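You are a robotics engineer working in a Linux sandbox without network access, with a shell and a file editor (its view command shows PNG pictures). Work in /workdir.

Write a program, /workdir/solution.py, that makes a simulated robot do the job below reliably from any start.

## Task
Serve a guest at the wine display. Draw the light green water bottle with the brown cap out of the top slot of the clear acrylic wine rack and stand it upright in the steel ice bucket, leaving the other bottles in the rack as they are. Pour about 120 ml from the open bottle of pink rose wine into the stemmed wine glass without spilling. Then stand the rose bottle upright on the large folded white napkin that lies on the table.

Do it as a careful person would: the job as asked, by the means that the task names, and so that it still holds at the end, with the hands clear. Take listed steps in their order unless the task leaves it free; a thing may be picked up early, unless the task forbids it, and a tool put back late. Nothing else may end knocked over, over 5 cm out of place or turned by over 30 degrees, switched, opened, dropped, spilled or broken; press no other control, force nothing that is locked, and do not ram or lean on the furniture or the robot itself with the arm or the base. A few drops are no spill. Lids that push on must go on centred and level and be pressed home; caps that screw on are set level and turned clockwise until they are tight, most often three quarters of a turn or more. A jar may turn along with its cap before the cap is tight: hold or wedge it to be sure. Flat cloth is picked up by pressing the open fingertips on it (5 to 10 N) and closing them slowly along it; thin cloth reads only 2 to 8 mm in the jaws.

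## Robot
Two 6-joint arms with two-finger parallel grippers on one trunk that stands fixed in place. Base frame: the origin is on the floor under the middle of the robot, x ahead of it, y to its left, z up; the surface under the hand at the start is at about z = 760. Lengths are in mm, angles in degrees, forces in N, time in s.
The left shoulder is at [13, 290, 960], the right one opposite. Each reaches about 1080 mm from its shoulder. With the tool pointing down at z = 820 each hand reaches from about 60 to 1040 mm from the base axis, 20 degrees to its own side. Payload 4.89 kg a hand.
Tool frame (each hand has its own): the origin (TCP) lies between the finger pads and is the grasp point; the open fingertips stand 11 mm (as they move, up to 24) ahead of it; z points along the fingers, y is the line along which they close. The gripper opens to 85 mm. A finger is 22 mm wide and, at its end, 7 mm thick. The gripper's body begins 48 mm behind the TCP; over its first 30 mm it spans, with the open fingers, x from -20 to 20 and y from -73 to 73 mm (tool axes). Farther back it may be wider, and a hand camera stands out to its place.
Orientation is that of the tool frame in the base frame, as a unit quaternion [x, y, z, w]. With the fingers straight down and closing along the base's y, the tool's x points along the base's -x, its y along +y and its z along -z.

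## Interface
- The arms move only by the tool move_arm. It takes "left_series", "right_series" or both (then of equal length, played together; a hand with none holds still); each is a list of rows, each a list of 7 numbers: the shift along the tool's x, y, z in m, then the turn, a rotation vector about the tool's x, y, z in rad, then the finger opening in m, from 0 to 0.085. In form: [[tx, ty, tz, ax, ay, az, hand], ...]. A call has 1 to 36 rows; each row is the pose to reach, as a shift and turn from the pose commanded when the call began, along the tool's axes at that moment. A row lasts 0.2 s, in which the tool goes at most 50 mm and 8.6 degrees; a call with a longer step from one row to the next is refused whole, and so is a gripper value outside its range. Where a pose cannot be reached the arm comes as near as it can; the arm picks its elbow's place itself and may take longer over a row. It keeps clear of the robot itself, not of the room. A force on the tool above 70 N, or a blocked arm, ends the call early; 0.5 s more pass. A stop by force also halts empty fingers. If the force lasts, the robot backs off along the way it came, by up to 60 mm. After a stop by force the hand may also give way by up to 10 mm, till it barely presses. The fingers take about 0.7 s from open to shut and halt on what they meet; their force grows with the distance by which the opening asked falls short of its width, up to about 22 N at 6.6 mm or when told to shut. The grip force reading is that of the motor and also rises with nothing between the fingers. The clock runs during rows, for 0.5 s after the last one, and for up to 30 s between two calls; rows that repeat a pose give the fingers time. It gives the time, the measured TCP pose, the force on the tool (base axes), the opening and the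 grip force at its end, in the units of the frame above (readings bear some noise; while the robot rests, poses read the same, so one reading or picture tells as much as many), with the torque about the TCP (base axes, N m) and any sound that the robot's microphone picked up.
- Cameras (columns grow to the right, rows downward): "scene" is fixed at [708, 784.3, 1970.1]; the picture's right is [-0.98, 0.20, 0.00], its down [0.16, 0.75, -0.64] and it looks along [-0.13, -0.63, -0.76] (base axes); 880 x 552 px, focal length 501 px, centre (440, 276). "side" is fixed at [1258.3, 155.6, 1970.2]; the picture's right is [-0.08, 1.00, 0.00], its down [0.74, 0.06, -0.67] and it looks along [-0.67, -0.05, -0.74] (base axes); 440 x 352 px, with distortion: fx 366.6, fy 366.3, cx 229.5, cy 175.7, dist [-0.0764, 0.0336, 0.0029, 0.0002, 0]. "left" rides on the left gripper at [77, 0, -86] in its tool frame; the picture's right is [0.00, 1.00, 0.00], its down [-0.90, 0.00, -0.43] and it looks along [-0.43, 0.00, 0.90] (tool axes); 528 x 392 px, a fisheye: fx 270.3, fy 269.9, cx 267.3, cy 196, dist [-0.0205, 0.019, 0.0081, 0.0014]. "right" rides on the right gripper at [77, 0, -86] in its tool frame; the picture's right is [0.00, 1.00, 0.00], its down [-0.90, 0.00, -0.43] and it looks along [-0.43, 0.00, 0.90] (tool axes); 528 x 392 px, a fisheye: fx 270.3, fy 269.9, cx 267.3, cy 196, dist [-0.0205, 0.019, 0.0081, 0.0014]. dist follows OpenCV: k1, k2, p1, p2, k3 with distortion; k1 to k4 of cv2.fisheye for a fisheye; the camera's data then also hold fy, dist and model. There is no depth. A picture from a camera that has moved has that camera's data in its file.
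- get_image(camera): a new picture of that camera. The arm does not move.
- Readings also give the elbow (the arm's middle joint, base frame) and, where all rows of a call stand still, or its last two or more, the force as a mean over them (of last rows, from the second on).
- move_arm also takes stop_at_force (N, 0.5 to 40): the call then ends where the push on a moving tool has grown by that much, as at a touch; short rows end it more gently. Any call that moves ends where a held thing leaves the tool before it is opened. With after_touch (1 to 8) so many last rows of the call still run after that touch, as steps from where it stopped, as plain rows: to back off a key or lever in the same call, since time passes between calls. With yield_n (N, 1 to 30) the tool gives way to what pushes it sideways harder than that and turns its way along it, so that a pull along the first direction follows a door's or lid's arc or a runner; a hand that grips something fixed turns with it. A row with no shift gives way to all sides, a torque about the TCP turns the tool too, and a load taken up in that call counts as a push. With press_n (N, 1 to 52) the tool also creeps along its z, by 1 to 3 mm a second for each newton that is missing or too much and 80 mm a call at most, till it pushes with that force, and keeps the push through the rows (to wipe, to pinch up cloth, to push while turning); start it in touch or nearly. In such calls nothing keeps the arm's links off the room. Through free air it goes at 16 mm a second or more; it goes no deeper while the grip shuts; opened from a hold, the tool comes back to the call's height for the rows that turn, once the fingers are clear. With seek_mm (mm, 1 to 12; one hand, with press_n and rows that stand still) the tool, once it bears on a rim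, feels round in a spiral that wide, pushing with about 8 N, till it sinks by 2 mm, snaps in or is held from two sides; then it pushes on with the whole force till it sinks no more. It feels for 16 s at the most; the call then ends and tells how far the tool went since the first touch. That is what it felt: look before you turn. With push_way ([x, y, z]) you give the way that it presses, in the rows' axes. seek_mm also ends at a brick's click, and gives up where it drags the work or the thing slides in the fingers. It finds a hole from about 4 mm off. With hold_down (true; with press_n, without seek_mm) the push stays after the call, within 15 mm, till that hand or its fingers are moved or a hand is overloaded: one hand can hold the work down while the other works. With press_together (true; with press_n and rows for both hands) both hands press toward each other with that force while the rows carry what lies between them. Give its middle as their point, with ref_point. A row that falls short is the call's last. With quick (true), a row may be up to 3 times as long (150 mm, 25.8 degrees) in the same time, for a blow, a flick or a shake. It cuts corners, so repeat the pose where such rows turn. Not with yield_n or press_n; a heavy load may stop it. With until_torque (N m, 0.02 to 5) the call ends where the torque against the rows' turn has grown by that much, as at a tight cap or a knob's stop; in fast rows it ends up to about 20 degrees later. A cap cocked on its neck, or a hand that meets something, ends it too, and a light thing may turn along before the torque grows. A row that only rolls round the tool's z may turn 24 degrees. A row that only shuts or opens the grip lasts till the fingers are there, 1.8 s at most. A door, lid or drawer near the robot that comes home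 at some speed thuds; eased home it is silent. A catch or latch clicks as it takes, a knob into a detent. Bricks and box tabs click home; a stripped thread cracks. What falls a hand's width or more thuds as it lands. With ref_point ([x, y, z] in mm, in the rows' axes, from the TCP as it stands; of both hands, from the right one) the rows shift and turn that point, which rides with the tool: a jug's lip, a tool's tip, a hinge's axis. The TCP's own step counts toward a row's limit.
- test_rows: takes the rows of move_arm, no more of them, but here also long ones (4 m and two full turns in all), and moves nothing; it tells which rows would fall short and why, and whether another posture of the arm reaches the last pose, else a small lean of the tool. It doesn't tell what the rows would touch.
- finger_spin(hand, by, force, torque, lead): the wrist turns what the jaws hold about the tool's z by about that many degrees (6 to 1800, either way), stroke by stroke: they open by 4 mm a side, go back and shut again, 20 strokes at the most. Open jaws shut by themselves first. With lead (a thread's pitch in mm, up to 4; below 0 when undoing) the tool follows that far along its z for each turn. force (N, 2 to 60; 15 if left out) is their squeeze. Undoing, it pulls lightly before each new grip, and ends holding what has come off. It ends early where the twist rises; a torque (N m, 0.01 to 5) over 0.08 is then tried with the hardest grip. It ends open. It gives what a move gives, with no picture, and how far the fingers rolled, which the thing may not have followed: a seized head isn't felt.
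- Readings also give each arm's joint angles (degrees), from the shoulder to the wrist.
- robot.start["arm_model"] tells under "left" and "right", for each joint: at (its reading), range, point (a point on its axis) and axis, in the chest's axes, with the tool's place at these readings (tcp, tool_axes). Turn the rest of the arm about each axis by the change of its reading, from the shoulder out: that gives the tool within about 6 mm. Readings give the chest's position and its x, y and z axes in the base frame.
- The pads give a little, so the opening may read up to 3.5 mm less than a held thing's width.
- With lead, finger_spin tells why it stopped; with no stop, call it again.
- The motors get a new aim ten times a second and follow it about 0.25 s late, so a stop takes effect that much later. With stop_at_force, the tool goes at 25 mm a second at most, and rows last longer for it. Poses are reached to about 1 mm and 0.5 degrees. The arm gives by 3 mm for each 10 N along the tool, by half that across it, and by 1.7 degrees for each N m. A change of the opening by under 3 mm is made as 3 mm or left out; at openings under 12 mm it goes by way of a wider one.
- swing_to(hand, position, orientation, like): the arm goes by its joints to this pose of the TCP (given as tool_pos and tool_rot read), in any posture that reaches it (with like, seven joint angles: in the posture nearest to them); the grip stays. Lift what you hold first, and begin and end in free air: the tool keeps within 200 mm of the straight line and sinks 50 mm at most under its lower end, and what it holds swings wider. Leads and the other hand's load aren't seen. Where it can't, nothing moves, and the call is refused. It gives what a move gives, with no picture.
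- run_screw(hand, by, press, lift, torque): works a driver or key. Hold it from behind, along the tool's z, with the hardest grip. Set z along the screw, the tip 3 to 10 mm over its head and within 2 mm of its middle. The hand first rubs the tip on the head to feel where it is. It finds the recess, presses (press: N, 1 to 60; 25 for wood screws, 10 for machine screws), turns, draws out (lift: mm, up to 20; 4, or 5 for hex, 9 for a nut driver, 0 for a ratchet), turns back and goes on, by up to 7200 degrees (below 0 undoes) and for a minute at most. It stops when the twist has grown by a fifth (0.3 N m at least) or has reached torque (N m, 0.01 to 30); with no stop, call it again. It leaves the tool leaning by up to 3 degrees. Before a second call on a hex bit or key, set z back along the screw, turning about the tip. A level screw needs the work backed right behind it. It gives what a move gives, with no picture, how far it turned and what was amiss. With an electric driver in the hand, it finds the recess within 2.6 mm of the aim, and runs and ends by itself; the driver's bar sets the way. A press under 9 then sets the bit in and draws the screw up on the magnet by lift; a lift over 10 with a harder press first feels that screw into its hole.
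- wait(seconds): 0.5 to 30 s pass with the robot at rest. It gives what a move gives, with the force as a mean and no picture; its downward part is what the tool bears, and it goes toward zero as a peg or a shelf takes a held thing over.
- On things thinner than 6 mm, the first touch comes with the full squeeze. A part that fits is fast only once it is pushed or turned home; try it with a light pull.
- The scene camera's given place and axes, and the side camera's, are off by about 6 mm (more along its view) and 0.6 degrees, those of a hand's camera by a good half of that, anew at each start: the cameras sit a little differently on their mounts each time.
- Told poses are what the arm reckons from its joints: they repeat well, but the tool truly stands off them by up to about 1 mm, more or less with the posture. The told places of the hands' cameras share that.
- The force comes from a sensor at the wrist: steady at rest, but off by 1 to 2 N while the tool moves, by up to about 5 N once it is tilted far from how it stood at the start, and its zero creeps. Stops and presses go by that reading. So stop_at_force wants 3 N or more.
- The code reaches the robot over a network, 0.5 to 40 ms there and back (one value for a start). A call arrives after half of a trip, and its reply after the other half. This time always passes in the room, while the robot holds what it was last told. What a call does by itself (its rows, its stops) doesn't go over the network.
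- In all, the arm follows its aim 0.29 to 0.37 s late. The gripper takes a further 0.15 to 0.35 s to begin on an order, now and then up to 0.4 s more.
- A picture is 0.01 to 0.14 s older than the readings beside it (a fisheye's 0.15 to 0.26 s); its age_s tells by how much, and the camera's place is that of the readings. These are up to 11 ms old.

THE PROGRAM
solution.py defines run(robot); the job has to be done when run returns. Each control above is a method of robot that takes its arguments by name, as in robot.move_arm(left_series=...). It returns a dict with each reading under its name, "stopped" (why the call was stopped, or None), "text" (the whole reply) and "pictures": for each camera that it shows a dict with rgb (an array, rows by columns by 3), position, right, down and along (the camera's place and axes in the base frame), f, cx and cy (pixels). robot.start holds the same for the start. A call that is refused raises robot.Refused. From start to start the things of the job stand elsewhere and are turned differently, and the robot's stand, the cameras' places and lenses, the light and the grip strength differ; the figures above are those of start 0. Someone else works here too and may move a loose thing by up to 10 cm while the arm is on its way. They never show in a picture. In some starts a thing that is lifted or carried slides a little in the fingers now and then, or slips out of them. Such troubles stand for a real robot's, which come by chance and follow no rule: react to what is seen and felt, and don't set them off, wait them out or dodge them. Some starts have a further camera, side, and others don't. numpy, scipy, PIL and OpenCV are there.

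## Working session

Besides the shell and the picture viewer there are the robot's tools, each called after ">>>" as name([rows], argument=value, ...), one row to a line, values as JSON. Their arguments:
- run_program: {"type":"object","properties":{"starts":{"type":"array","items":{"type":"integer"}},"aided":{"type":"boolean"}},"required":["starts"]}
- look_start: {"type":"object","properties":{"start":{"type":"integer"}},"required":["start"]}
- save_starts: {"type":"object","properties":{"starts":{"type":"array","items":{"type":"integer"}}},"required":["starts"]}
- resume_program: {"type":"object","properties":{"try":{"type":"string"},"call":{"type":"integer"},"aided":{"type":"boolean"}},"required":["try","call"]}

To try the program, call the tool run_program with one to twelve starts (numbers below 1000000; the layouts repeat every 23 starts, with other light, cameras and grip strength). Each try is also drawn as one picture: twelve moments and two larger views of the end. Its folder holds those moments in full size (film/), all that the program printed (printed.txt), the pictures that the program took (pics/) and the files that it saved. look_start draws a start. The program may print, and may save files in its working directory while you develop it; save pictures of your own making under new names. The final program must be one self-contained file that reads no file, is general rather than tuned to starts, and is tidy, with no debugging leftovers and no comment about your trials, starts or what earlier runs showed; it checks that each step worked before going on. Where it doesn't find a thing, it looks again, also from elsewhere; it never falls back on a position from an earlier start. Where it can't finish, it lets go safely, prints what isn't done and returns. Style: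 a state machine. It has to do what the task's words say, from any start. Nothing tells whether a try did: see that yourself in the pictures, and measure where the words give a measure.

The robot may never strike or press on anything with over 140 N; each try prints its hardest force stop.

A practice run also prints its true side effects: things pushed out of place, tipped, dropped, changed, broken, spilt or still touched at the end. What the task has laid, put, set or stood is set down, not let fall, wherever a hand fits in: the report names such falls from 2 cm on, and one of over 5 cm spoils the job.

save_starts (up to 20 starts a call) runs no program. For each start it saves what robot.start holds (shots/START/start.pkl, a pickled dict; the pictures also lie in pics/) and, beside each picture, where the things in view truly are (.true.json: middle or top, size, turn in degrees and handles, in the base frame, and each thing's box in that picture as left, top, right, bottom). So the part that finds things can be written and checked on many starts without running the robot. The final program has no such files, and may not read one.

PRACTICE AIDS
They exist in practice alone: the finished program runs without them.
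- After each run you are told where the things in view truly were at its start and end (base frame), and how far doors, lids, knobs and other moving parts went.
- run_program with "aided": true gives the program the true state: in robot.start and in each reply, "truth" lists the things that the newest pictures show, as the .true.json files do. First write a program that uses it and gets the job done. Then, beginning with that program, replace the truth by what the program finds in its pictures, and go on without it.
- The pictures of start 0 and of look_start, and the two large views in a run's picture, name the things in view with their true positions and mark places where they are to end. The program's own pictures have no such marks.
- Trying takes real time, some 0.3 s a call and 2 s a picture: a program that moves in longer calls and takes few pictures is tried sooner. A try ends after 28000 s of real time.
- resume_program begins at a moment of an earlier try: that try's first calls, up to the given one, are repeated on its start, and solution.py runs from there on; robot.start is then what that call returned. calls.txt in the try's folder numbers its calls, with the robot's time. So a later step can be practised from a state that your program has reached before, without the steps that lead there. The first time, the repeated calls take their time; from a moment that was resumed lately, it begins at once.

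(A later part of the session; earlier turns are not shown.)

```bash
cd /workdir; cat dev/p2_vision.py
```

```text
# ---------------------------------------------------------------- pictures

class View:
    """A picture of a hand's fisheye camera, with the hand's pose."""

    def __init__(self, picture, pose, camera_shift):
        self.picture, self.pose = picture, pose
        self.place = np.array(picture["position"]) + pose[1] @ camera_shift
        self.axes = np.array([picture["right"], picture["down"], picture["along"]])
        red, green, blue = np.moveaxis(np.log(cv2.GaussianBlur(picture["rgb"].astype(np.float32), (0, 0), 0.6) + 12), 2, 0)
        self.light = (red + 2 * green + blue) / 4
        self.red = red - green - np.median(red - green)
        self.blue = blue - green - np.median(blue - green)

    def project(self, points):
        x, y, z = np.moveaxis((points - self.place) @ self.axes.T, -1, 0)
        off = np.hypot(x, y) + 1e-9
        angle = np.arctan2(off, z)
        spread = angle * np.polyval([*self.picture["dist"][::-1], 1], angle ** 2) / off
        return (self.picture["cx"] - 0.5 + self.picture["f"] * x * spread,
                self.picture["cy"] - 0.5 + self.picture["fy"] * y * spread)

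    def sample(self, layer, points):
        """A layer's values where the points show; not a number outside the picture."""
        columns, rows = self.project(points)
        return ndimage.map_coordinates(layer, [rows, columns], order=1, cval=np.nan)

    def from_tool(self, points):
        return self.pose[0] + points @ self.pose[1].T


def climb(merit, start, steps, rounds=4):
    """The place and value of a maximum, by a search on ever finer grids."""
    best = np.array(start, float)
    for _ in range(rounds):
        trials = best + np.array(list(itertools.product(range(-3, 4), repeat=len(best)))) * steps
        values = merit(trials)
        best, steps = trials[np.argmax(values)], np.divide(steps, 3)
    return best, float(values.max())


def contrast(difference, scale):
    """Differences squeezed into -1..1, so that no single strong edge decides a match."""
    return np.nan_to_num(np.tanh(difference / scale))


def find_camera_shift(view):
    """How far a camera sits off its told place, from the light sides of the open pads, or None."""
    along = np.linspace(-24, 0, 13)
    edges = [(11, 44.1, z, 0, 1, 0) for z in along] + [(11, 49.4, z, 0, -1, 0) for z in along[:8]]
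    edges += [(11, y, -26.5, 0, 0, 1.5) for y in np.linspace(45.3, 48.2, 5)]
    edges = np.vstack([edges, np.multiply(edges, (1, -1, 1, 1, -1, 1))])

    def merit(shifts):
        places = edges[:, :3] - shifts[:, None]
        inner, outer = (view.sample(view.light, view.from_tool(places + side * edges[:, 3:])) for side in (0.8, -0.8))
        return contrast(inner - outer, 0.6).mean(1) - 0.0003 * (shifts ** 2).sum(1)

    seeds = grid(np.arange(-10, 11.0), np.arange(-8, 9.0), np.arange(-12, 13.0)).reshape(-1, 3)
    shift, match = climb(merit, seeds[np.argmax(merit(seeds))], (0.4, 0.4, 0.4), 2)
    return shift if match > 0.45 else None


class Map:
    """A level patch of the room, onto which pictures are spread to be searched."""

    def __init__(self, low, high, step):
        self.step = step
        self.places = grid(*(np.arange(a, b + step, step) for a, b in zip(low, high)))

    def spread(self, view, height):
        points = np.dstack([self.places, np.full(self.places.shape[:2], height)])
        return view.sample(view.light, points).astype(np.float32)

    def shifted(self, layer, offset):
        """The layer's values that far from each place."""
        move = np.array([[1, 0, offset[1] / self.step], [0, 1, offset[0] / self.step]])
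        return cv2.warpAffine(layer, move, layer.shape[::-1], flags=cv2.INTER_LINEAR | cv2.WARP_INVERSE_MAP,
                              borderValue=np.nan)

    def glass_ring(self, view, height, radius):
        """How well a thin dark ring shows round each place."""
        light = self.spread(view, height)
        gap = max(2.2, 1.8 * np.linalg.norm(at(self.places.mean((0, 1)), height) - view.place) / view.picture["f"])
        total = 0
        for angle in range(0, 360, 12):
            inner, line, outer = (self.shifted(light, heading(angle) * (radius + d)) for d in (-gap, 0, gap))
            total = total + contrast(np.maximum(np.minimum(inner, outer) - line, -0.02), 0.06)
        return total / 30

    def steel_rim(self, view):
        """How well the edges of the bucket's rolled rim run round each place."""
        slope = np.stack(np.gradient(self.spread(view, TABLE + BUCKET_HEIGHT - 5), self.step), -1)
        total = 0
        for angle in range(0, 360, 10):
            radial, tangent = (np.abs(slope @ heading(angle + a)[:2]) for a in (0, 90))
            edge = (contrast(radial, 0.03) - contrast(tangent, 0.03)).astype(np.float32)
            total = total + sum(np.nan_to_num(self.shifted(edge, heading(angle) * r)) for r in (72, 76, 80, 84))
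        return total / (36 * 4) * 2

    def white_square(self, view):
        """How well a square of the napkin's size, lighter than the table, shows round each place."""
        light, match = self.spread(view, TABLE + NAPKIN_HEIGHT), -1
        for angle in range(0, 90, 4):
            total = 0
            for out in (heading(angle + quarter) for quarter in range(0, 360, 90)):
                edge = contrast(self.shifted(light, -5 * out) - self.shifted(light, 5 * out), 0.12)
                total = total + sum(np.nan_to_num(self.shifted(edge, NAPKIN_SIDE * (out / 2 + t * np.cross(UP, out))))
                                    for t in np.linspace(-0.44, 0.44, 6))
            match = np.maximum(match, total / 24)
        return match


# How a thing is matched: the map's step and margin, the least match that counts, and how far from
# its last place a single view may be trusted to tell it from other things.
Looks = collections.namedtuple("Looks", "matcher step margin enough reach")
LOOKS = {
    "glass": Looks(lambda area, view: area.glass_ring(view, TABLE + GLASS_HEIGHT, GLASS_RIM), 1.5, 40, 0.22, 20),
    "rose": Looks(lambda area, view: area.glass_ring(view, TABLE + ROSE_HEIGHT, 12.2), 1.5, 20, 0.33, 25),
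    "tumbler": Looks(lambda area, view: area.glass_ring(view, TABLE + TUMBLER_HEIGHT, TUMBLER_RIM), 1.5, 48, 0.08, 20),
    "bucket": Looks(Map.steel_rim, 2.5, 90, 0.45, 120),
    "napkin": Looks(Map.white_square, 3.0, 125, 0.6, 120),
}


def find_anywhere(name, views):
    """Where on the table two of the views agree on a thing, or None."""
    matcher, step, margin, enough, _ = LOOKS[name]
    area = Map((170 - margin, -680 - margin), (780 + margin, 600 + margin), step)
    slack = -0.002 * (grid(*[np.arange(-4, 5) * step] * 2) ** 2).sum(-1)
    second, first = np.sort([ndimage.grey_dilation(matcher(area, view), structure=slack) for view in views], 0)[-2:]
    match = np.minimum((first + second) / 2, 2 * second)
    best = np.unravel_index(np.argmax(match), match.shape)
    log('anywhere',name,match[best],match[np.linalg.norm(area.places-area.places[best],axis=-1)>40].max(),area.places[best])
    return area.places[best] if match[best] > enough else None


def find_near(name, view, spot):
    """Where one view shows a thing near its last place, or None."""
    matcher, step, margin, enough, reach = LOOKS[name]
    area = Map(spot - reach - margin, spot + reach + margin, step / 2)
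    match = np.where(np.linalg.norm(area.places - spot, axis=-1) <= reach, matcher(area, view), -1)
    best = np.unravel_index(np.argmax(match), match.shape)
    log('near',name,match[best],area.places[best])
    return area.places[best] if match[best] > enough and apart(area.places[best], spot) < reach - 2 else None


def cap_match(views, tips, axis=AHEAD):
    """How well the outline of a dark brown cap shows for each of these places of its top."""
    total = 0
    for view in views:
        toward = unit(np.cross(axis, np.cross(view.place - tips.mean(0), axis)))
        spokes = np.array([turn(axis, angle) @ toward for angle in range(5, 360, 10)])
        rim = np.outer(np.where(spokes @ toward > 0, CAP_LENGTH, 2.0), axis)
        inner, outer = (tips[:, None] + rim + spokes * (CAP_RADIUS + d) for d in (-1.5, 1.5))
        total = total + contrast(view.sample(view.light, outer) - view.sample(view.light, inner), 0.4).mean(1)
        total = total + contrast(view.sample(view.red, inner) - view.sample(view.red, outer), 0.15).mean(1)
    return total / len(views)


def spot_cap(view):
    """Roughly where the brown cap of the light green bottle is, seen from in front of the rack, or None."""
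    tips = grid(np.arange(580, 860, 8.0), np.arange(-330, 200, 3.0), [RACK_SLOT]).reshape(-1, 3)
    face = tips[:, None] + [(0, 0, 0), (0, 10, 0), (0, -10, 0), (0, 0, 10), (0, 0, -10)]
    body = tips[:, None] + [(115, 0, 20), (115, 12, 14), (115, -12, 14)]
    brown = contrast(view.sample(view.red, face), 0.1) + contrast(np.median(view.light) - view.sample(view.light, face), 0.4)
    green = contrast(-view.sample(view.red + view.blue, body), 0.5)
    match = np.minimum(brown.mean(1) / 2, green.mean(1))
    log('spot',match.max(),match[np.abs(tips[:,1]-tips[np.argmax(match),1])>30].max(),tips[np.argmax(match)])
    return fit_cap([view], tips[np.argmax(match)], (8, 2, 0)) if match.max() > 0.5 else None


def fit_cap(views, guess, steps=(4, 2, 2), axis=AHEAD):
    """The middle of the cap's top by its outline in the views, or None."""
    tip, match = climb(lambda tips: cap_match(views, tips, axis), guess, steps, 3)
    log('cap',match,0,tip)
    return tip if match > 0.5 else None


# ---------------------------------------------------------------- the wine in the rose bottle

STATIONS = np.arange(8.0, ROSE_HEIGHT, 1.0)
BORES = np.interp(STATIONS, (187, 200, 208, 214, 220, 228), (ROSE_BORE, 32.0, 26.5, 19.0, 12.0, ROSE_MOUTH))


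def wine_volume(level, tilt=0.0):
    """The volume under a surface that lies so high above the middle of the tilted bottle's foot."""
    sine, cosine = max(1e-3, math.sin(math.radians(tilt))), math.cos(math.radians(tilt))
    depth = np.clip((level - STATIONS * cosine) / (BORES * sine), -1, 1)
    return float(np.sum(BORES ** 2 * (np.arccos(-depth) + depth * np.sqrt(1 - depth ** 2)))) / 1000


def brim_tilt(volume):
    """The tilt at which so much wine reaches the lip."""
    def excess(tilt):
        lip = ROSE_HEIGHT * math.cos(math.radians(tilt)) - ROSE_MOUTH * math.sin(math.radians(tilt))
        return wine_volume(lip, tilt) - volume
    return optimize.brentq(excess, 30, 110)


def level_match(view, feet, levels):
    """How well the near edge of the wine's surface shows, for upright bottles with these feet and levels."""
    toward = unit((view.place - feet.mean(0)) * (1, 1, 0))
    arc = np.array([turn(UP, angle) @ toward for angle in range(-44, 45, 4)]) * WINE_RADIUS
    below, above = (view.sample(view.red, (feet + np.outer(levels + d, UP))[:, None] + arc) for d in (-1.0, 1.0))
    return contrast(below - above, 0.15).mean(1)


def read_level(view, foot):
    """How high above its foot the wine stands in the upright bottle, or None."""
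    levels = np.arange(70, 215, 0.25)
    match = ndimage.gaussian_filter1d(level_match(view, foot[None], levels), 1.5)
    log('level',match.max(),levels[np.argmax(match)])
    return float(levels[np.argmax(match)]) if match.max() > 0.3 else None


def find_rose_foot(view, foot):
    """The rose bottle's foot, by the wine's outline as seen from the side, or None."""
    heights = np.outer(np.append(np.arange(2, 16, 1.0), np.arange(16, 90, 6.0)), -UP)

    def outline(trials):
        feet = foot + trials * (1, 1, 0)
        away = (feet - view.place) * (1, 1, 0)
        far = np.linalg.norm(away, axis=1, keepdims=True)
        total = 0
        for side in (1, -1):
            out = side * np.cross(UP, away) * np.sqrt(far ** 2 - WINE_OUTLINE ** 2) / far ** 2 - away * WINE_OUTLINE / far ** 2
            inner, outer = (view.sample(view.red, (feet + np.outer(trials[:, 2], UP) + out * (WINE_OUTLINE + d))[:, None] + heights)
                            for d in (-1.5, 1.5))
            total = total + contrast(inner - outer, 0.25).mean(1) / 2
        return total + 0.5 * level_match(view, feet, trials[:, 2]) - 0.0015 * (trials[:, :2] ** 2).sum(1)

    seeds = grid(np.arange(-9, 10, 1.5), np.arange(-9, 10, 1.5), np.arange(100, 212, 1.0)).reshape(-1, 3)
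    best, match = climb(outline, seeds[np.argmax(outline(seeds))], (0.6, 0.6, 0.4), 2)
    log('foot',match,best)
    return foot + best * (1, 1, 0) if match > 0.33 else None


def read_tilted_wine(view, foot):
    """The volume in the tilted bottle by its line on the near wall, or None. The foot is in the tool frame."""
    up = view.pose[1].T @ UP
    stations = np.arange(133.0, 183.0, 1.0)
    levels = stations.mean() * up[0] + np.arange(-28, 32, 0.1)

    def redness(rise):
        aside = np.clip((levels[:, None] + rise - stations * up[0]) / up[1], -WINE_RADIUS, WINE_RADIUS)
        wall = np.stack([stations + 0 * aside, aside, -np.sqrt(WINE_RADIUS ** 2 - aside ** 2)], -1)
        return view.sample(view.red, view.from_tool(foot + wall))

    match = ndimage.gaussian_filter1d(contrast(redness(-0.7) - redness(0.7), 0.25).mean(1), 2)
    log('tilt',match.max(),levels[np.argmax(match)],math.degrees(math.acos(up[0])),wine_volume(levels[np.argmax(match)], math.degrees(math.acos(up[0]))))
    return wine_volume(levels[np.argmax(match)], math.degrees(math.acos(up[0]))) if match.max() > 0.2 else None


def shows_wine(view, glass):
    """Whether the bowl of the glass looks pink."""
    bowl = at(glass, TABLE + 122) + grid(*[np.arange(-12, 13, 4.0)] * 2, [0.0]).reshape(-1, 3)
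    log('pink',np.nanmedian(view.sample(view.red, bowl)))
    return np.nanmedian(view.sample(view.red, bowl)) > 0.06
```

```bash
cd /workdir; cat dev/p3_plan.py dev/p4_rig.py dev/p9_debug.py dev/e2.py
```

```text
# ---------------------------------------------------------------- plans

STANDOFF = 62.0             # the open fingertips are clear of the rose bottle this far back
ENOUGH_ROOM = 45.0
LEAST_ROOM = 6.0
POUR_FROM = 64.0            # beyond this tilt the bottle turns about its lip


def other(hand):
    return "left" if hand == "right" else "right"


def comfort(path):
    """A small bonus for postures far from a folded elbow and from the singular wrist."""
    return (-0.5 * max(0.0, path[:, 2].max() - 145) - 0.4 * max(0.0, 25 - np.abs(path[:, 4]).min())
            - 0.3 * max(0.0, np.abs(path[:, 4]).max() - 140))


def side_poses(spot, angle, foot=TABLE):
    """Poses for a side grip on the rose bottle: above the standoff, standoff, grip, lifted."""
    axes = frame(heading(angle), UP)
    grip = at(spot, foot + ROSE_GRIP)
    back = grip - STANDOFF * axes[:, 2]
    return [(at(back, CARRY_HEIGHT), axes), (back, axes), (grip, axes), (at(spot, CARRY_HEIGHT), axes)]


def plan_side_grip(space, hand, spot, prefer=None):
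    """The best (merit, heading) from which a hand takes or leaves the rose bottle at a spot."""
    options = []
    for angle in range(-180, 180, 5):
        above, back, grip, lifted = side_poses(spot, angle)
        path = postures(hand, [above] + between(above, back, 6) + [grip] + between(grip, lifted, 6), 90)
        if path is None:
            continue
        room = space.clearance(hand, path)
        if room >= LEAST_ROOM:
            detour = 0 if prefer is None else abs((angle - prefer + 180) % 360 - 180)
            options.append((min(room, ENOUGH_ROOM) + comfort(path) - 0.05 * detour, angle))
    return max(options, default=None)


class Pour:
    """The rose bottle's way from upright to pouring, by a roll of the wrist."""

    def __init__(self, glass, angle, way, reach=ROSE_HEIGHT - ROSE_GRIP):
        self.glass, self.angle, self.way, self.reach = np.array(glass), angle, way, reach
        self.upright = frame(heading(angle), UP)
        self.toward = way * np.cross(heading(angle), UP)

    def lip(self, tilt):
        return at(self.glass, TABLE + GLASS_HEIGHT + 19 + 0.45 * max(0.0, 85 - tilt)) - 5 * self.toward

    def pose(self, tilt):
        axes = turn(heading(self.angle), self.way * tilt) @ self.upright
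        if tilt < POUR_FROM:
            place = self.pose(POUR_FROM)[0]
            return at(place, place[2] + (CARRY_HEIGHT - place[2]) * (1 - tilt / POUR_FROM)), axes
        lip = self.reach * AHEAD + ROSE_NECK * (self.upright.T @ self.toward)
        return self.lip(tilt) - axes @ lip, axes

    def path(self, hand):
        return postures(hand, [self.pose(tilt) for tilt in (0, 16, 32, 44, 54, POUR_FROM, 80, 96)], 90)


def plan_pour(space, hand, glass, prefer=None, shun=()):
    """The best (merit, Pour) into the glass, unlike the pours to shun, or None."""
    options = []
    for angle, way in itertools.product(range(-180, 180, 6), (1, -1)):
        pour = Pour(glass, angle, way)
        path = None if any(pour.toward @ tried.toward > 0.9 for tried in shun) else pour.path(hand)
        if path is None or not (np.all(path[:, 4] > 10) or np.all(path[:, 4] < -10)):
            continue
        room = space.clearance(hand, path, ROSE_HOLD.balls)
        if room >= LEAST_ROOM:
            detour = 0 if prefer is None else abs((angle - prefer + 180) % 360 - 180)
            options.append((min(room, ENOUGH_ROOM) + comfort(path) - 0.03 * detour, pour))
    return max(options, key=lambda option: option[0], default=None)


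def plan_watch(space, hand, target, taken=()):
    """Postures, the best first, in which a hand's camera looks down on a target, away from places already taken."""
    options = []
    for bearing, elevation, distance, spin in itertools.product(
            range(0, 360, 20), (84, 70, 57, 45), (330, 410, 510, 640), (0, -50, 50)):
        back = math.cos(math.radians(elevation)) * heading(bearing) + math.sin(math.radians(elevation)) * UP
        camera, level = target + distance * back, turn(UP, spin) @ DOWN
        middle = level @ turn(LEFT, -13) @ UP
        axes = turn(np.cross(back, middle), math.degrees(math.acos(-middle @ back))) @ level
        joints = posture(hand, (camera - axes @ CAMERA_PLACE, axes), 0)
        if joints is None or any(np.linalg.norm(camera - place) < 130 for place in taken):
            continue
        sight = space.distance(target + np.outer(np.arange(110, distance - 60, 30), back)).min()
        room = space.clearance(hand, joints) if sight > 15 else 0
        if room > 25:
            merit = min(room, 60) + min(sight, 60) - 0.12 * distance + 0.4 * elevation - 0.05 * abs(spin)
            options.append((merit + comfort(joints[None]), joints))
    return [joints for _, joints in sorted(options, key=lambda option: -option[0])]


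def plan_swing(space, hand, start, goal, load=NO_BALLS):
    """Postures to pass through from start to goal, or None. A load keeps its attitude on the way."""
    need = min(30.0, 0.8 * space.clearance(hand, np.array([start, goal]), load))

    def free(route):
        return all(space.swing_clearance(hand, a, b, load) >= need for a, b in zip([start] + route, route))

    def shifted(joints, shift):
        place, axes = forward(hand, joints)
        return posture(hand, (place + shift, axes), wrist_slope(joints))

    if free([goal]):
        return [goal]
    random = np.random.default_rng(0)
    for attempt in range(600):
        spread = min(1.0, 0.2 + attempt / 150)
        shifts = random.uniform((-250, -200, 0), (100, 200, 400), (2, 3)) * spread
        ends = [start, goal] if attempt % 2 else [start + (goal - start) * random.uniform(0, 1)]
        route = [shifted(joints, shift) for joints, shift in zip(ends, shifts)]
        if all(joints is not None for joints in route) and free(route + [goal]):
            return route + [goal]
    return None


# ---------------------------------------------------------------- the robot

OPEN, SHUT = 85.0, 0.0
SWING_PIECE = 50.0          # longer swings are split, so that they keep to the planned way


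class Rig:
    """The robot's controls in the base frame, with the poses last commanded."""

    def __init__(self, robot):
        self.robot = robot
        self.reading = robot.start
        self.aim = {hand: self.pose(hand) for hand in HANDS}
        self.opening = {hand: OPEN for hand in HANDS}
        self.load = {hand: NO_BALLS for hand in HANDS}
        self.camera_shift = {hand: np.zeros(3) for hand in HANDS}

    def pose(self, hand):
        return (np.array(self.reading[hand + "_tool_pos"], float),
                Rotation.from_quat(self.reading[hand + "_tool_rot"]).as_matrix())

    def joints(self, hand):
        return np.delete(np.array(self.reading[hand + "_joint angles"], float), 2)

    def width(self, hand):
        return self.reading[hand + "_gripper_width"]

    def wait(self, seconds):
        self.reading = self.robot.wait(seconds=seconds)

    def feel(self, hand, seconds=0.5):
        """The mean force and torque on a resting hand."""
        self.wait(seconds)
        return np.array(self.reading[hand + "_force"]), np.array(self.reading.get(hand + "_mean force",0)), np.array(self.reading[hand + "_wrist_torque"])

    def look(self, hand):
        picture = self.robot.get_image(camera=hand)["pictures"][hand]
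        return View(picture, self.pose(hand), self.camera_shift[hand])

    def follow(self, hand, poses, **options):
        """Runs through poses, one row each. Returns why the arm stopped early, or None."""
        for first in range(0, len(poses), 36):
            place, axes = self.aim[hand]
            part = poses[first:first + 36]
            rows = [[*(axes.T @ (p - place) / 1000).tolist(), *Rotation.from_matrix(axes.T @ r).as_rotvec().tolist(),
                     self.opening[hand] / 1000] for p, r in part]
            self.reading = self.robot.move_arm(**{hand + "_series": rows}, **options)
            self.aim[hand] = part[-1]
            if self.reading["stopped"] or "out of reach" in self.reading["text"]:
                self.aim[hand] = self.pose(hand)
                return self.reading["stopped"] or "out of reach"
        return None

    def slide(self, hand, place, axes=None, step=30.0, **options):
        """A straight move. Returns why the arm stopped early, or None."""
        start = self.aim[hand]
        end = (np.asarray(place, float), start[1] if axes is None else axes)
        angle = math.degrees(Rotation.from_matrix(end[1] @ start[1].T).magnitude())
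        count = max(1, math.ceil(np.linalg.norm(end[0] - start[0]) / step), math.ceil(angle / 7))
        return self.follow(hand, between(start, end, count), **options)

    def move(self, hand, place, axes=None, step=30.0):
        """A straight move that has to arrive."""
        stopped = self.slide(hand, place, axes, step)
        if stopped:
            raise Trouble(f"the {hand} arm was stopped: {stopped}")

    def grip(self, hand, opening):
        self.opening[hand] = opening
        self.follow(hand, [self.aim[hand]] * 2)

    def swing(self, hand, route):
        for joints in route:
            self.swing_straight(hand, joints)

    def swing_straight(self, hand, goal):
        """A move straight in joint space, in short pieces where the wrist nears its singular line."""
        joints, piece = self.joints(hand), SWING_PIECE
        while np.abs(goal - joints).max() > 1e-6:
            step = (goal - joints) / math.ceil(np.abs(goal - joints).max() / piece)
            if piece > 25 and np.abs(np.linspace(joints[4], joints[4] + step[4], 9)).min() < 20:
                piece = 25.0
                continue
            place, axes = forward(hand, joints + step)
            try:
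                self.reading = self.robot.swing_to(
                    hand=hand, position=place.tolist(), like=np.insert(joints + step, 2, 0).tolist(),
                    orientation=Rotation.from_matrix(axes).as_quat().tolist())
            except self.robot.Refused as refusal:
                log('refused',refusal,joints,step)
                if piece < 5:
                    raise Trouble(f"the {hand} arm cannot swing on: {refusal}")
                piece /= 2
                continue
            self.aim[hand], joints, piece = (place, axes), joints + step, SWING_PIECE
            if np.abs(self.joints(hand)-joints).max()>6: log('off',joints,self.joints(hand))
            if self.reading["stopped"] or np.linalg.norm(self.pose(hand)[0] - place) > 15:
                self.aim[hand] = self.pose(hand)
                raise Trouble(f"the {hand} arm did not finish a swing: {self.reading['stopped']}")

    def feel_down(self, hand, expected):
        """Lowers a held thing till it stands. Returns whether it did so with the hand near the expected height."""
        place = self.aim[hand][0]
        if self.slide(hand, at(place, expected + 14), step=10, stop_at_force=6):
            return self.aim[hand][0][2] < expected + 30
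        return bool(self.slide(hand, at(place, expected - 14), step=1, stop_at_force=6))

    def balls(self, hand):
        return arm_balls(hand, self.joints(hand), self.load[hand])


import time as _time
np.set_printoptions(precision=2,suppress=True,linewidth=250)
_T0=_time.time()
def log(*a):
    with open('log.txt','a') as f: f.write(' '.join('%.2f'%x if isinstance(x,(float,np.floating)) else str(x) for x in a)+'\n')
_run=run
class _Spy:
    def __init__(s,r): s.r=r; s.start=r.start; s.Refused=r.Refused; s.T={}; s.n=0; s.rel=None; s.last=r.start; s.note(r.start)
    def note(s,r):
        for t in r.get('truth') or []:
            c=t.get('centre') or t.get('top'); n=t['name']
            if n in ('mineral water bottle','rose wine bottle','wine bucket','wine glass','folded napkin'):
                held=[h for h in HANDS if 'bottle' in n and 20<s.last[h+'_gripper_width']<80 and np.linalg.norm(np.subtract(c,s.last[h+'_tool_pos']))<150]
                if held:
                    h=held[-1]; R=Rotation.from_quat(s.last[h+'_tool_rot']).as_matrix(); rel=R.T@np.subtract(c,s.last[h+'_tool_pos'])
                    if s.rel is None or np.abs(s.rel-rel).max()>2.5: log('  HELD',n,h,rel,'tilt',t.get('tilt'),s.n,s.last['clock']); s.rel=rel
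                elif n not in s.T or np.abs(np.subtract(s.T[n],c)).max()>2.5: log('  truth' if n not in s.T or 'bottle' in n else '  MOVED',n,c,s.n,s.last['clock'],[np.round(s.last[h+'_tool_pos']) for h in HANDS] if n in s.T else '')
                s.T[n]=c
    def __getattr__(s,k):
        def f(**a):
            r=getattr(s.r,k)(**a); s.n+=1; s.last=r if 'left_tool_pos' in r else s.last; s.note(r)
            if k=='get_image':
                import pickle; h=a['camera']; log('  pic',s.n,h)
                if h in HANDS: pickle.dump((r['pictures'][h],(np.array(s.last[h+'_tool_pos']),Rotation.from_quat(s.last[h+'_tool_rot']).as_matrix()),dict(s.T)),open('p%03d.pkl'%s.n,'wb'))
            if r.get('stopped'): log('  stopped',s.n,r['stopped'])
            x=[l for l in r.get('text','').split('\n') if l and not l.startswith(('left_','right_','clock','chest','truth'))]
            if x and k!='get_image': log('  text',s.n,x)
            return r
        return f
def run(robot):
    _run(_Spy(robot)); log('wall',_time.time()-_T0)

def run(robot):
    job=Job(robot); rig=job.rig; job.done=1
    c=np.array(robot.T['mineral water bottle']); job.rack=np.array([c[0]-141.5,c[1],1202.5])
    st=job.survey
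    while st!=job.pour:
        log('STATE',st.__name__,rig.reading['clock']); st=st()
    log('STATE','pour',rig.reading['clock'])
    h=job.hand; w=other(h); p=job.tipping; p.glass=job.spots['glass']-85*p.toward[:2]; p.reach=171
    lip=p.lip; p.lip=lambda t: lip(t)+15*UP
    V0=wine_volume(job.level); log('V0',job.level,V0,brim_tilt(V0))
    def now(): return math.degrees(math.acos(rig.pose(h)[1][2,0]))
    def shot(tag): log('shot',tag,now(),rig.reading['clock']); rig.look(h)
    rig.move(h,*p.pose(0)); rig.wait(1); shot('a')
    t=0
    for x in (45,60,68): t=job.tilt(t,x,3.5); rig.wait(1); shot('a')
    t=job.tilt(t,brim_tilt(V0),2); shot('b')
    goal=brim_tilt(V0-120)+1.4; log('goal',goal)
    t=job.tilt(t,brim_tilt(V0)+2,0.4); shot('b')
    while t<goal-1e-6: t=job.tilt(t,min(goal,t+1),0.15); shot('b')
    for i in range(4): rig.wait(2); shot('c')
    for x in (68,60,45,0): t=job.tilt(t,x,3); rig.wait(1.5); shot('d')
    rig.look(w)
```

```bash
cd /workdir; sed -n 1,300p dev/p5_job.py
```

```text
# ---------------------------------------------------------------- the job

SURVEY = np.array([400.0, -160.0, 1420.0])      # of the right hand; the left one mirrors it
PARKING = np.array([390.0, -490.0, 1430.0])
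HANDOVER = np.array([340.0, 30.0, 1195.0]), frame(heading(130), UP)      # of the right hand with the upright water bottle
TALLEST = TABLE + ROSE_HEIGHT + 5
HEIGHTS = {"glass": GLASS_HEIGHT, "rose": ROSE_HEIGHT, "bucket": BUCKET_HEIGHT, "napkin": NAPKIN_HEIGHT}
ZONES = [(560, -60), (400, 80), (560, 160), (380, -300), (420, 360), (600, -260), (300, -100)]
STEPS = ("the water bottle stands in the bucket", "the wine is poured", "the rose bottle stands on the napkin")
RETRIES = 4


class Job:
    """The state machine. Each state is a method that returns the next one, or None at the end."""

    def __init__(self, robot):
        self.rig = Rig(robot)
        self.done = 0               # how many of the steps are done
        self.hand = "left"          # the hand at work
        self.hold = None            # how it holds a bottle
        self.spots = {}             # where the things on the table were last seen
        self.rack = None            # where the cap was at first; the furniture is reckoned from it
        self.cap = None
        self.angle = None           # the heading of the hand with the rose bottle
        self.foot = None            # the held rose bottle's foot in the tool frame
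        self.level = None           # the wine's level in it
        self.full = None            # the volume in it before pouring
        self.tipping = None         # the planned pour
        self.pours = []             # pours in which the wine's line could not be seen

    def run(self):
        state, troubles = self.survey, collections.Counter()
        while state:
            try:
                log('STATE',state.__name__,self.rig.reading['clock'])
                state = state()
            except (Trouble, self.rig.robot.Refused) as trouble:
                print(f"{state.__name__}: {trouble}")
                log('TROUBLE',state.__name__,trouble,self.rig.reading['clock'])
                troubles[state] += 1
                state = None if state == self.give_up else self.give_up if troubles[state] > RETRIES else self.recover
        print("Not done: " + "; ".join(STEPS[self.done:]) if self.done < len(STEPS) else "The guest is served.")

    # -------------------------------------------------------- helpers

    def space(self, hand, without=(), alone=False, low=False):
        """What a hand has to keep clear of. With the water bottle, it keeps above everything on the table."""
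        space = Space()
        (x, y), slack = ((650, -80), 130) if self.rack is None else (self.rack[:2], 0)
        space.boxes += [((x + 88 - slack, y - 185 - slack, 0), (2000, y + 185 + slack, RACK_SLOT + 133)),     # the rack
                        ((x - 14, y - 95 - slack, 0), (2000, y + 95 + slack, RACK_SLOT + (20 if self.done == 0 else -55))),
                        ((x - 8, y + 195 - slack, 0), (2000, 2000, 1620)),                                    # the shelves
                        ((x - 220, -2000, 0), (x + slack, y - 740 + slack, 1380))]                            # the lamp
        if self.done == 0 and not low:
            space.boxes.append(((185, -700, 0), (2000, 700, TALLEST)))
        shapes = {"bucket": [(BUCKET_RADIUS, BUCKET_HEIGHT), (34, 240), (22, BUCKET_FLOOR + WATER_LENGTH)],
                  "rose": [(ROSE_RADIUS, 225), (16, ROSE_HEIGHT + NAPKIN_HEIGHT)],
                  "glass": [(GLASS_RADIUS, GLASS_HEIGHT)], "tumbler": [(TUMBLER_RIM + 3, TUMBLER_HEIGHT)]}
        for name, spot in self.spots.items():
            if name not in without and not (self.hold and name == self.hold.name):
                space.cylinders += [(*spot, radius, TABLE + top) for radius, top in shapes.get(name, [])]
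        return space if alone else space.add_balls(*self.rig.balls(other(hand)))

    def go(self, hand, pose, slope):
        """Swings a hand to a pose, round the obstacles."""
        rig, goal = self.rig, posture(hand, pose, slope)
        route = None if goal is None else plan_swing(self.space(hand), hand, rig.joints(hand), goal, rig.load[hand])
        if route is None:
            raise Trouble(f"there is no free way for the {hand} arm")
        rig.swing(hand, route)

    def park(self, hand):
        self.go(hand, (PARKING * MIRROR[hand], DOWN), 0)

    def watch(self, hand, target, busy=None, without=(), taken=()):
        """Takes a free hand to where it sees a target, clear of the postures that the other arm will be busy in.

        Returns whether there is such a place.
        """
        space = self.space(hand, without, alone=busy is not None)
        if busy is not None:
            space.add_balls(*arm_balls(other(hand), busy, self.rig.load[other(hand)]))
        around = self.space(hand)
        options = [joints for joints in plan_watch(space, hand, target, taken) if around.clearance(hand, joints) > 25]
        log('watch',len(options))
        for joints in options[:12]:
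            route = plan_swing(around, hand, self.rig.joints(hand), joints)
            if route:
                self.rig.swing(hand, route)
                return True
        return False

    def search(self, name, hand, views=()):
        """Looks for a thing from one place after another till two views agree on it."""
        views = list(views)
        zones = [self.spots[name]] * 3 + ZONES if name in self.spots else ZONES
        for zone in zones:
            if not self.watch(hand, at(zone, TABLE + HEIGHTS[name]), without=[name], taken=[view.place for view in views]):
                continue
            views.append(self.rig.look(hand))
            spot = find_anywhere(name, views) if len(views) > 1 else None
            if spot is not None:
                self.spots[name] = spot
                return
        raise Trouble(f"the {name} is nowhere to be seen")

    def in_place(self, name, hand, slack):
        """Looks at a thing again and notes where it is. Returns whether it is still within slack of its last place."""
        last = self.spots[name]
        spot = find_near(name, self.rig.look(hand), last)
        if spot is not None:
            self.spots[name] = spot
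        return spot is not None and apart(spot, last) <= slack

    def take(self, hand, hold):
        """Shuts a hand on a bottle that stands, lies or is held by the other hand, which then lets go."""
        rig = self.rig
        rig.grip(hand, SHUT)
        log('take',hand,rig.width(hand),rig.reading[hand+'_grip_force'],*rig.feel(hand))
        if abs(rig.width(hand) - hold.width) > 4:
            rig.grip(hand, OPEN)
            raise Trouble(f"the {hold.name} bottle is not properly between the jaws")
        if self.hold:
            self.release()
        self.hand, self.hold, rig.load[hand] = hand, hold, hold.balls

    def release(self):
        self.hold, self.rig.load[self.hand] = None, NO_BALLS
        self.rig.grip(self.hand, OPEN)

    def holds(self):
        return self.hold is not None and self.rig.width(self.hand) > 20

    def check_hold(self):
        if not self.holds():
            raise Trouble(f"the {self.hold.name} bottle has slipped out of the jaws")

    def withdraw(self, hand, distance=STANDOFF):
        place, axes = self.rig.aim[hand]
        self.rig.move(hand, place - distance * axes[:, 2], step=15)

    # -------------------------------------------------------- looking round

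    def survey(self):
        """Both hands look down on the table."""
        rig, views = self.rig, []
        for hand in HANDS:
            self.go(hand, (SURVEY * MIRROR[hand], DOWN), 0)
        for hand in HANDS:
            view = rig.look(hand)
            shift = find_camera_shift(View(view.picture, view.pose, np.zeros(3)))
            log('shift',hand,shift)
            if shift is not None:
                rig.camera_shift[hand] = shift
            views.append(View(view.picture, view.pose, rig.camera_shift[hand]))
        missing = []
        for name in LOOKS:
            spot = find_anywhere(name, views)
            if spot is not None:
                self.spots[name] = spot
            elif name == "bucket" or self.done and name != "tumbler":
                missing.append(name)
        for name in missing:
            hand = "left" if name == "bucket" else "right"
            self.park(other(hand))
            self.search(name, hand, views)
        return self.reach_rose if self.done else self.find_water

    # -------------------------------------------------------- the water bottle

    def find_water(self):
        """The left hand finds the cap and lines up in front of it."""
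        rig, self.hand = self.rig, "left"
        self.park("right")
        tip = None
        for aside in (-60, -200, 60):
            if tip is None:
                self.go("left", (np.array([470.0, aside, RACK_SLOT]), FACING), 90)
                tip = spot_cap(rig.look("left"))
        views = []
        for standoff in (110, 45):
            if tip is not None:
                rig.move("left", tip - standoff * AHEAD)
                views.append(rig.look("left"))
                tip = fit_cap(views, tip, (5, 2, 0))
        if tip is None:
            raise Trouble("the brown cap is not to be seen")
        self.cap = tip
        if self.rack is None:
            self.rack = tip
        return self.draw_water

    def draw_water(self):
        """The left hand draws the bottle by its cap till only the heel is left in the rack."""
        rig = self.rig
        if rig.slide("left", self.cap + CAP_GRIP * AHEAD, step=10, stop_at_force=6):
            raise Trouble("the hand met something before the cap")
        self.take("left", BY_CAP)
        self.cap = at((self.rack[0] - DRAWN, self.cap[1]), RACK_SLOT)
        rig.move("left", self.cap + CAP_GRIP * AHEAD, step=10)
        log('drawn',*rig.feel('left'),rig.width('left')); rig.look('left')
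        return self.take_body

    def take_body(self):
        """The right hand takes the bottle where it balances, and the left hand lets go."""
        rig = self.rig
        self.check_hold()
        grip = self.cap + BODY_GRIP * AHEAD
        back = grip - 110 * SLANTED[:, 2]
        self.go("right", (back - 110 * AHEAD, SLANTED), 0)
        rig.look('right')
        rig.move("right", back)
        rig.look('right')
        if rig.slide("right", grip, step=10, stop_at_force=8):
            raise Trouble("the fingers met the water bottle")
        log('tare',*rig.feel('right'))
        self.take("right", BY_BODY)
        self.withdraw("left", 90)
        return self.turn_water

    def turn_water(self):
        """The right hand brings the bottle out of the rack and upright."""
        rig = self.rig
        self.check_hold()
        self.park("left")
        if rig.aim["right"][0][0] > self.rack[0] - 50:
            rig.move("right", (self.rack[0] - 60, self.cap[1], RACK_SLOT), step=8)
            log('out',*rig.feel('right'),rig.width('right'))
            rig.move("right", (self.rack[0] - 170, self.cap[1], RACK_SLOT + 40), step=20)
        rig.move("right", *HANDOVER, step=15)
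        log('upright',*rig.feel('right'),rig.width('right'))
        return self.hand_over

    def hand_over(self):
        """The left hand takes the upright bottle from above, and the right hand lets go."""
        rig, views = self.rig, []
        self.check_hold()
        tip = HANDOVER[0] + BODY_GRIP * UP
        self.go("left", (tip + 55 * UP, DOWN), 0)
        for above in (55, 25):
            rig.move("left", tip + above * UP)
            views.append(rig.look("left"))
            tip = fit_cap(views, tip, (3, 3, 4), -UP)
            if tip is None:
                raise Trouble("the cap is not to be seen from above")
        rig.move("left", at(tip, rig.aim["left"][0][2]))
        if rig.slide("left", tip - NECK_GRIP * UP, step=10, stop_at_force=6):
            raise Trouble("the hand met something before the neck")
        self.take("left", BY_NECK)
        self.withdraw("right", 80)
        log('hanging',*rig.feel('left'),rig.width('left')); rig.look('left')
        return self.place_water

    def place_water(self):
        """Lowers the bottle into the bucket, looking at the bucket again on the way."""
        rig, hanging = self.rig, BY_NECK.foot
        self.check_hold()
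        self.park("right")
        self.go("left", (at(self.spots["bucket"], TALLEST + hanging + 45), DOWN), 0)
        for above in (0, 40):
            if above:
                rig.move("left", at(self.spots["bucket"], TABLE + BUCKET_HEIGHT + hanging + above))
            if not self.in_place("bucket", "left", 15):
                rig.move("left", at(rig.aim["left"][0], TALLEST + hanging + 45))
                if not self.in_place("bucket", "left", 15):
                    self.search("bucket", "right")
                    self.park("right")
                raise Trouble("the bucket is not where it was")
        self.check_hold()
        rig.move("left", at(self.spots["bucket"], rig.aim["left"][0][2]))
        if not rig.feel_down("left", TABLE + BUCKET_FLOOR + hanging):
            raise Trouble("the bottle did not come to stand on the bucket's floor")
        log('down',rig.pose('left')[0],rig.reading['left_force'])
        self.release()
        return self.check_water

    def check_water(self):
        rig, top = self.rig, TABLE + BUCKET_FLOOR + WATER_LENGTH
        rig.move("left", at(rig.aim["left"][0], top + 60))
        tip = fit_cap([rig.look("left")], at(self.spots["bucket"], top), (6, 6, 0), -UP)
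        rig.move("left", at(rig.aim["left"][0], CARRY_HEIGHT))
        if tip is None:
            print("The water bottle is let go in the bucket, but its cap is not to be seen upright there.")
        self.done = 1
        return self.survey

    # -------------------------------------------------------- the rose bottle

    def choose_hand(self):
        """The hand that can take the rose bottle and do what is left with it, and the heading of its grip."""
        options = []
        for hand in ("right", "left"):
            grip = plan_side_grip(self.space(hand, ["rose"], alone=True), hand, self.spots["rose"])
            if grip:
                plans = [grip, plan_side_grip(self.space(hand, ["rose"], alone=True), hand, self.spots["napkin"])]
                if self.done < 2:
                    plans.append(plan_pour(self.space(hand, ["rose", "glass"], alone=True), hand, self.spots["glass"]))
                options.append((min(plan[0] if plan else -100 for plan in plans), hand, grip[1]))
```

```bash
cd /workdir; sed -n 300,570p dev/p5_job.py
```

```text
                options.append((min(plan[0] if plan else -100 for plan in plans), hand, grip[1]))
                log('choose',options[-1])
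                if options[-1][0] > 15:
                    break
        if not options:
            raise Trouble("neither hand can get at the rose bottle")
        return max(options)[1:]

    def reach_rose(self):
        """Brings the open hand above the place from which it will close in on the bottle."""
        rig = self.rig
        self.hand, self.angle = self.choose_hand()
        self.park(other(self.hand))
        above = side_poses(self.spots["rose"], self.angle)[0]
        self.go(self.hand, above, 90)
        rig.move(self.hand, at(above[0], TALLEST + 70))
        if not self.in_place("rose", self.hand, 12):
            raise Trouble("the rose bottle is not where it was")
        return self.grip_rose

    def grip_rose(self):
        rig, hand = self.rig, self.hand
        back = side_poses(self.spots["rose"], self.angle)[1][0]
        rig.move(hand, at(back, rig.aim[hand][0][2]))
        if rig.slide(hand, back, step=10, stop_at_force=6):
            raise Trouble("the hand met something on its way down")
        foot = find_rose_foot(rig.look(hand), at(self.spots["rose"], TABLE))
        if foot is None or apart(foot, self.spots["rose"]) > 7.5:
            raise Trouble("the rose bottle is not in front of the hand")
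        self.spots["rose"] = foot[:2]
        _, back, grip, _ = side_poses(foot, self.angle)
        rig.move(hand, back[0])
        if rig.slide(hand, grip[0], step=8, stop_at_force=5):
            raise Trouble("the fingers met the rose bottle")
        self.foot = -ROSE_GRIP * AHEAD
        view = rig.look(hand)
        self.level = read_level(view, view.from_tool(self.foot))
        log('tare',*rig.feel(hand,2))
        self.take(hand, ROSE_HOLD)
        return self.lift_rose

    def lift_rose(self):
        rig, hand = self.rig, self.hand
        rig.move(hand, rig.aim[hand][0] + 30 * UP, step=8)
        self.check_hold()
        log('weigh',*rig.feel(hand,2))
        rig.move(hand, at(rig.aim[hand][0], CARRY_HEIGHT), step=25)
        return self.carry_to_glass if self.done < 2 else self.carry_to_napkin

    def follow_slide(self):
        """Notes how far the upright bottle has slid in the jaws, by its wine's level."""
        self.check_hold()
        view = self.rig.look(self.hand)
        level = read_level(view, view.from_tool(self.foot))
        log('slide',level,self.level)
        if level is not None and self.level is not None and -2 < self.level - level < 60:
            self.foot = self.foot - (self.level - level) * AHEAD

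    def carry_to_glass(self):
        """Takes the bottle to the glass; the other hand checks that the glass is still there."""
        rig, hand, watcher = self.rig, self.hand, other(self.hand)
        self.park(watcher)
        glass, shun = self.spots["glass"], list(self.pours)
        while True:
            plan = plan_pour(self.space(hand, ["glass"], alone=True), hand, glass, self.angle, shun)
            if plan is None:
                raise Trouble("there is no room to pour")
            log('pour plan',plan[0],plan[1].angle,plan[1].way)
            self.tipping, self.angle = plan[1], plan[1].angle
            self.go(hand, self.tipping.pose(0), 90)
            if self.watch(watcher, at(glass, TABLE + GLASS_HEIGHT), self.tipping.path(hand), ["glass"]):
                break
            shun.append(self.tipping)
        if not self.in_place("glass", watcher, 15):
            self.search("glass", watcher)
            raise Trouble("the glass is not where it was")
        self.follow_slide()
        return self.pour

    def tilt(self, start, end, pace):
        count = max(1, math.ceil(abs(end - start) / pace))
        stopped = self.rig.follow(self.hand, [self.tipping.pose(t) for t in np.linspace(start, end, count + 1)[1:]])
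        if stopped:
            raise Trouble(f"the bottle was stopped while tilting: {stopped}")
        return end

    def volume(self):
        volume = read_tilted_wine(self.rig.look(self.hand), self.foot)
        if volume is None:
            self.pours.append(self.tipping)
            raise Trouble("the wine's line is not to be seen")
        return volume

    def pour(self):
        """Tilts just past the brim, so that the wine runs slowly, till the portion has left the bottle."""
        rig, watcher = self.rig, other(self.hand)
        self.tipping.glass, self.tipping.reach = self.spots["glass"], ROSE_HEIGHT + self.foot[0]
        rig.move(self.hand, *self.tipping.pose(0))
        log('weigh',*rig.feel(self.hand,2))
        tilt = self.tilt(0, 50, 3.5)
        if not self.in_place("glass", watcher, 10):
            raise Trouble("the glass is not under the lip")
        tilt = self.tilt(tilt, POUR_FROM, 3.5)
        rig.look(watcher)
        ready = brim_tilt(self.volume()) - 3
        tilt = self.tilt(tilt, ready, 2)
        rig.look(watcher)
        rig.wait(1)
        left = self.volume()
        if self.full is None:
            self.full = left
        for _ in range(3):
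            if self.full - left < PORTION - 10:
                tilt = self.tilt(self.let_run(tilt, left), ready, 3)
                rig.wait(1.5)
                left = self.volume()
        log('POURED',self.full-left)
        self.tilt(self.tilt(tilt, POUR_FROM, 3), 0, 3.5)
        log('weigh',*rig.feel(self.hand,2))
        view = self.rig.look(self.hand); l=read_level(view, view.from_tool(self.foot)); log('upright',self.level and l and wine_volume(self.level)-wine_volume(l))
        self.level = optimize.brentq(lambda level: wine_volume(level) - left, 0, ROSE_HEIGHT)
        if self.full - left < PORTION - 20 or not shows_wine(rig.look(watcher), self.spots["glass"]):
            raise Trouble("the portion is not in the glass")
        print(f"Poured {self.full - left:.0f} ml.")
        self.done = 2
        return self.carry_to_napkin

    def let_run(self, tilt, left):
        """Keeps the wine running gently till the portion is nearly out. Returns the tilt at that moment."""
        goal, lead = self.full - PORTION, 0.0
        history = [(self.rig.reading["clock"], left)]
        for _ in range(70):
            tilt = self.tilt(tilt, min(brim_tilt(left) + lead, brim_tilt(goal) + 3.5), 1.5)
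            left = self.volume()
            history.append((self.rig.reading["clock"], left))
            (then, before), (now, _) = history[-3:][0], history[-1]
            flow = max(0.0, (before - left) / (now - then))
            log('run',now,tilt,lead,flow,self.full-left,self.rig.reading[self.hand+'_force'])
            if left - 0.8 * flow <= goal:
                break
            wanted = 11.0 if left - goal > 35 else 7.0
            lead += 0.3 if flow < 0.6 * wanted else -0.2 if flow > 1.5 * wanted else 0.0
        return tilt

    def carry_to_napkin(self):
        """Takes the bottle above the napkin; the other hand checks that the napkin is still there."""
        hand, watcher = self.hand, other(self.hand)
        self.check_hold()
        self.park(watcher)
        plan = plan_side_grip(self.space(hand, alone=True), hand, self.spots["napkin"], self.angle)
        if plan is None:
            raise Trouble("there is no room to set the bottle down")
        log('napkin plan',plan)
        self.angle = plan[1]
        above, back, grip, lifted = side_poses(self.spots["napkin"], self.angle)
        busy = postures(hand, [lifted] + between(lifted, grip, 4) + between(back, above, 4), 90)
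        self.go(hand, lifted, 90)
        if not self.watch(watcher, at(self.spots["napkin"], TABLE), busy):
            raise Trouble("there is no place from which to see the napkin")
        if not self.in_place("napkin", watcher, 15):
            if not self.in_place("napkin", watcher, 15):
                self.search("napkin", watcher)
            raise Trouble("the napkin is not where it was")
        self.follow_slide()
        return self.place_rose

    def place_rose(self):
        rig, hand = self.rig, self.hand
        standing = TABLE + NAPKIN_HEIGHT - self.foot[0]
        rig.move(hand, at(self.spots["napkin"], CARRY_HEIGHT))
        rig.move(hand, at(self.spots["napkin"], standing + 60), step=25)
        last = self.spots["napkin"]
        if not self.in_place("napkin", other(hand), 20) and self.spots["napkin"] is not last:
            raise Trouble("the napkin is not where it was")
        self.check_hold()
        log('weigh',*rig.feel(hand,2))
        if not rig.feel_down(hand, standing):
            raise Trouble("the bottle did not come to stand on the napkin")
        log('down',rig.pose(hand)[0],rig.reading[hand+'_force'],standing)
        self.spots["rose"] = rig.aim[hand][0][:2]
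        self.release()
        log('tare',*rig.feel(hand,2))
        return self.check_rose

    def check_rose(self):
        rig, hand = self.rig, self.hand
        place, axes = rig.aim[hand]
        rig.move(hand, place - STANDOFF * axes[:, 2], step=15)
        rig.move(hand, at(rig.aim[hand][0], TALLEST + 70))
        standing = self.in_place("rose", hand, 20)
        rig.move(hand, at(rig.aim[hand][0], CARRY_HEIGHT))
        self.in_place("napkin", other(hand), 20)
        if not standing or apart(self.spots["rose"], self.spots["napkin"]) > NAPKIN_SIDE / 2 - ROSE_RADIUS:
            raise Trouble("the rose bottle does not stand on the napkin")
        self.done = 3
        return self.finish

    def finish(self):
        for hand in (other(self.hand), self.hand):
            self.park(hand)
        return None

    # -------------------------------------------------------- when something goes wrong

    def back_off(self):
        """Takes the hands into free air, with the rose bottle upright if it is held."""
        rig = self.rig
        if self.hold and not self.holds():
            self.release()
        for hand in HANDS:
            place, axes = rig.aim[hand]
            hold = self.hold if hand == self.hand else None
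            if hold is ROSE_HOLD and axes[2, 0] < 0.99:
                self.tilt(math.degrees(math.acos(axes[2, 0])), 0, 3.5)
            elif hold is ROSE_HOLD:
                rig.move(hand, at(place, max(place[2], CARRY_HEIGHT)))
            elif hold is BY_NECK:
                rig.move(hand, at(place, max(place[2], TALLEST + WATER_LENGTH + 10)))
            elif hold is None:
                if place[2] < (1400 if self.done == 0 else TALLEST):
                    self.withdraw(hand, 70)
                rig.move(hand, at(rig.aim[hand][0], max(rig.aim[hand][0][2], CARRY_HEIGHT)))

    def recover(self):
        self.back_off()
        if self.hold is ROSE_HOLD:
            return self.carry_to_glass if self.done < 2 else self.carry_to_napkin
        for hold, state in ((BY_CAP, self.take_body), (BY_BODY, self.turn_water), (BY_NECK, self.place_water)):
            if self.hold is hold:
                return state
        return self.survey if self.done < 3 else None

    def put_down(self):
        """Stands the held bottle on the napkin or on a free spot near the table's front."""
        rig, hand, foot = self.rig, self.hand, self.hold.foot
        space = self.space(hand, low=True)
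        front = [np.array([self.rack[0] - 350, y]) for y in range(-450, 451, 50)]
        for spot in [self.spots.get("napkin", front[0])] + sorted(front, key=lambda spot: apart(spot, rig.aim[hand][0])):
            if self.hold is BY_NECK:
                above, slope = (at(spot, TALLEST + foot + 45), DOWN), 0
            else:
                plan = plan_side_grip(space, hand, spot)
                above, slope = plan and side_poses(spot, plan[1])[3], 90
            if above is None or posture(hand, above, slope) is None or space.distance(at(spot, TABLE + 130)) < 70:
                continue
            self.go(hand, above, slope)
            if rig.feel_down(hand, TABLE + foot):
                self.release()
                return
            rig.move(hand, above[0])
        raise Trouble("there is no safe place for the bottle")

    def give_up(self):
        """Leaves a held bottle where it is safe, and takes the hands clear."""
        self.back_off()
        if self.hold is BY_CAP:
            self.rig.move("left", self.rack + CAP_GRIP * AHEAD, step=10)
            self.release()
        elif self.hold:
            self.park(other(self.hand))
            self.put_down()
        self.back_off()
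        return self.finish()


def run(robot):
    Job(robot).run()
```

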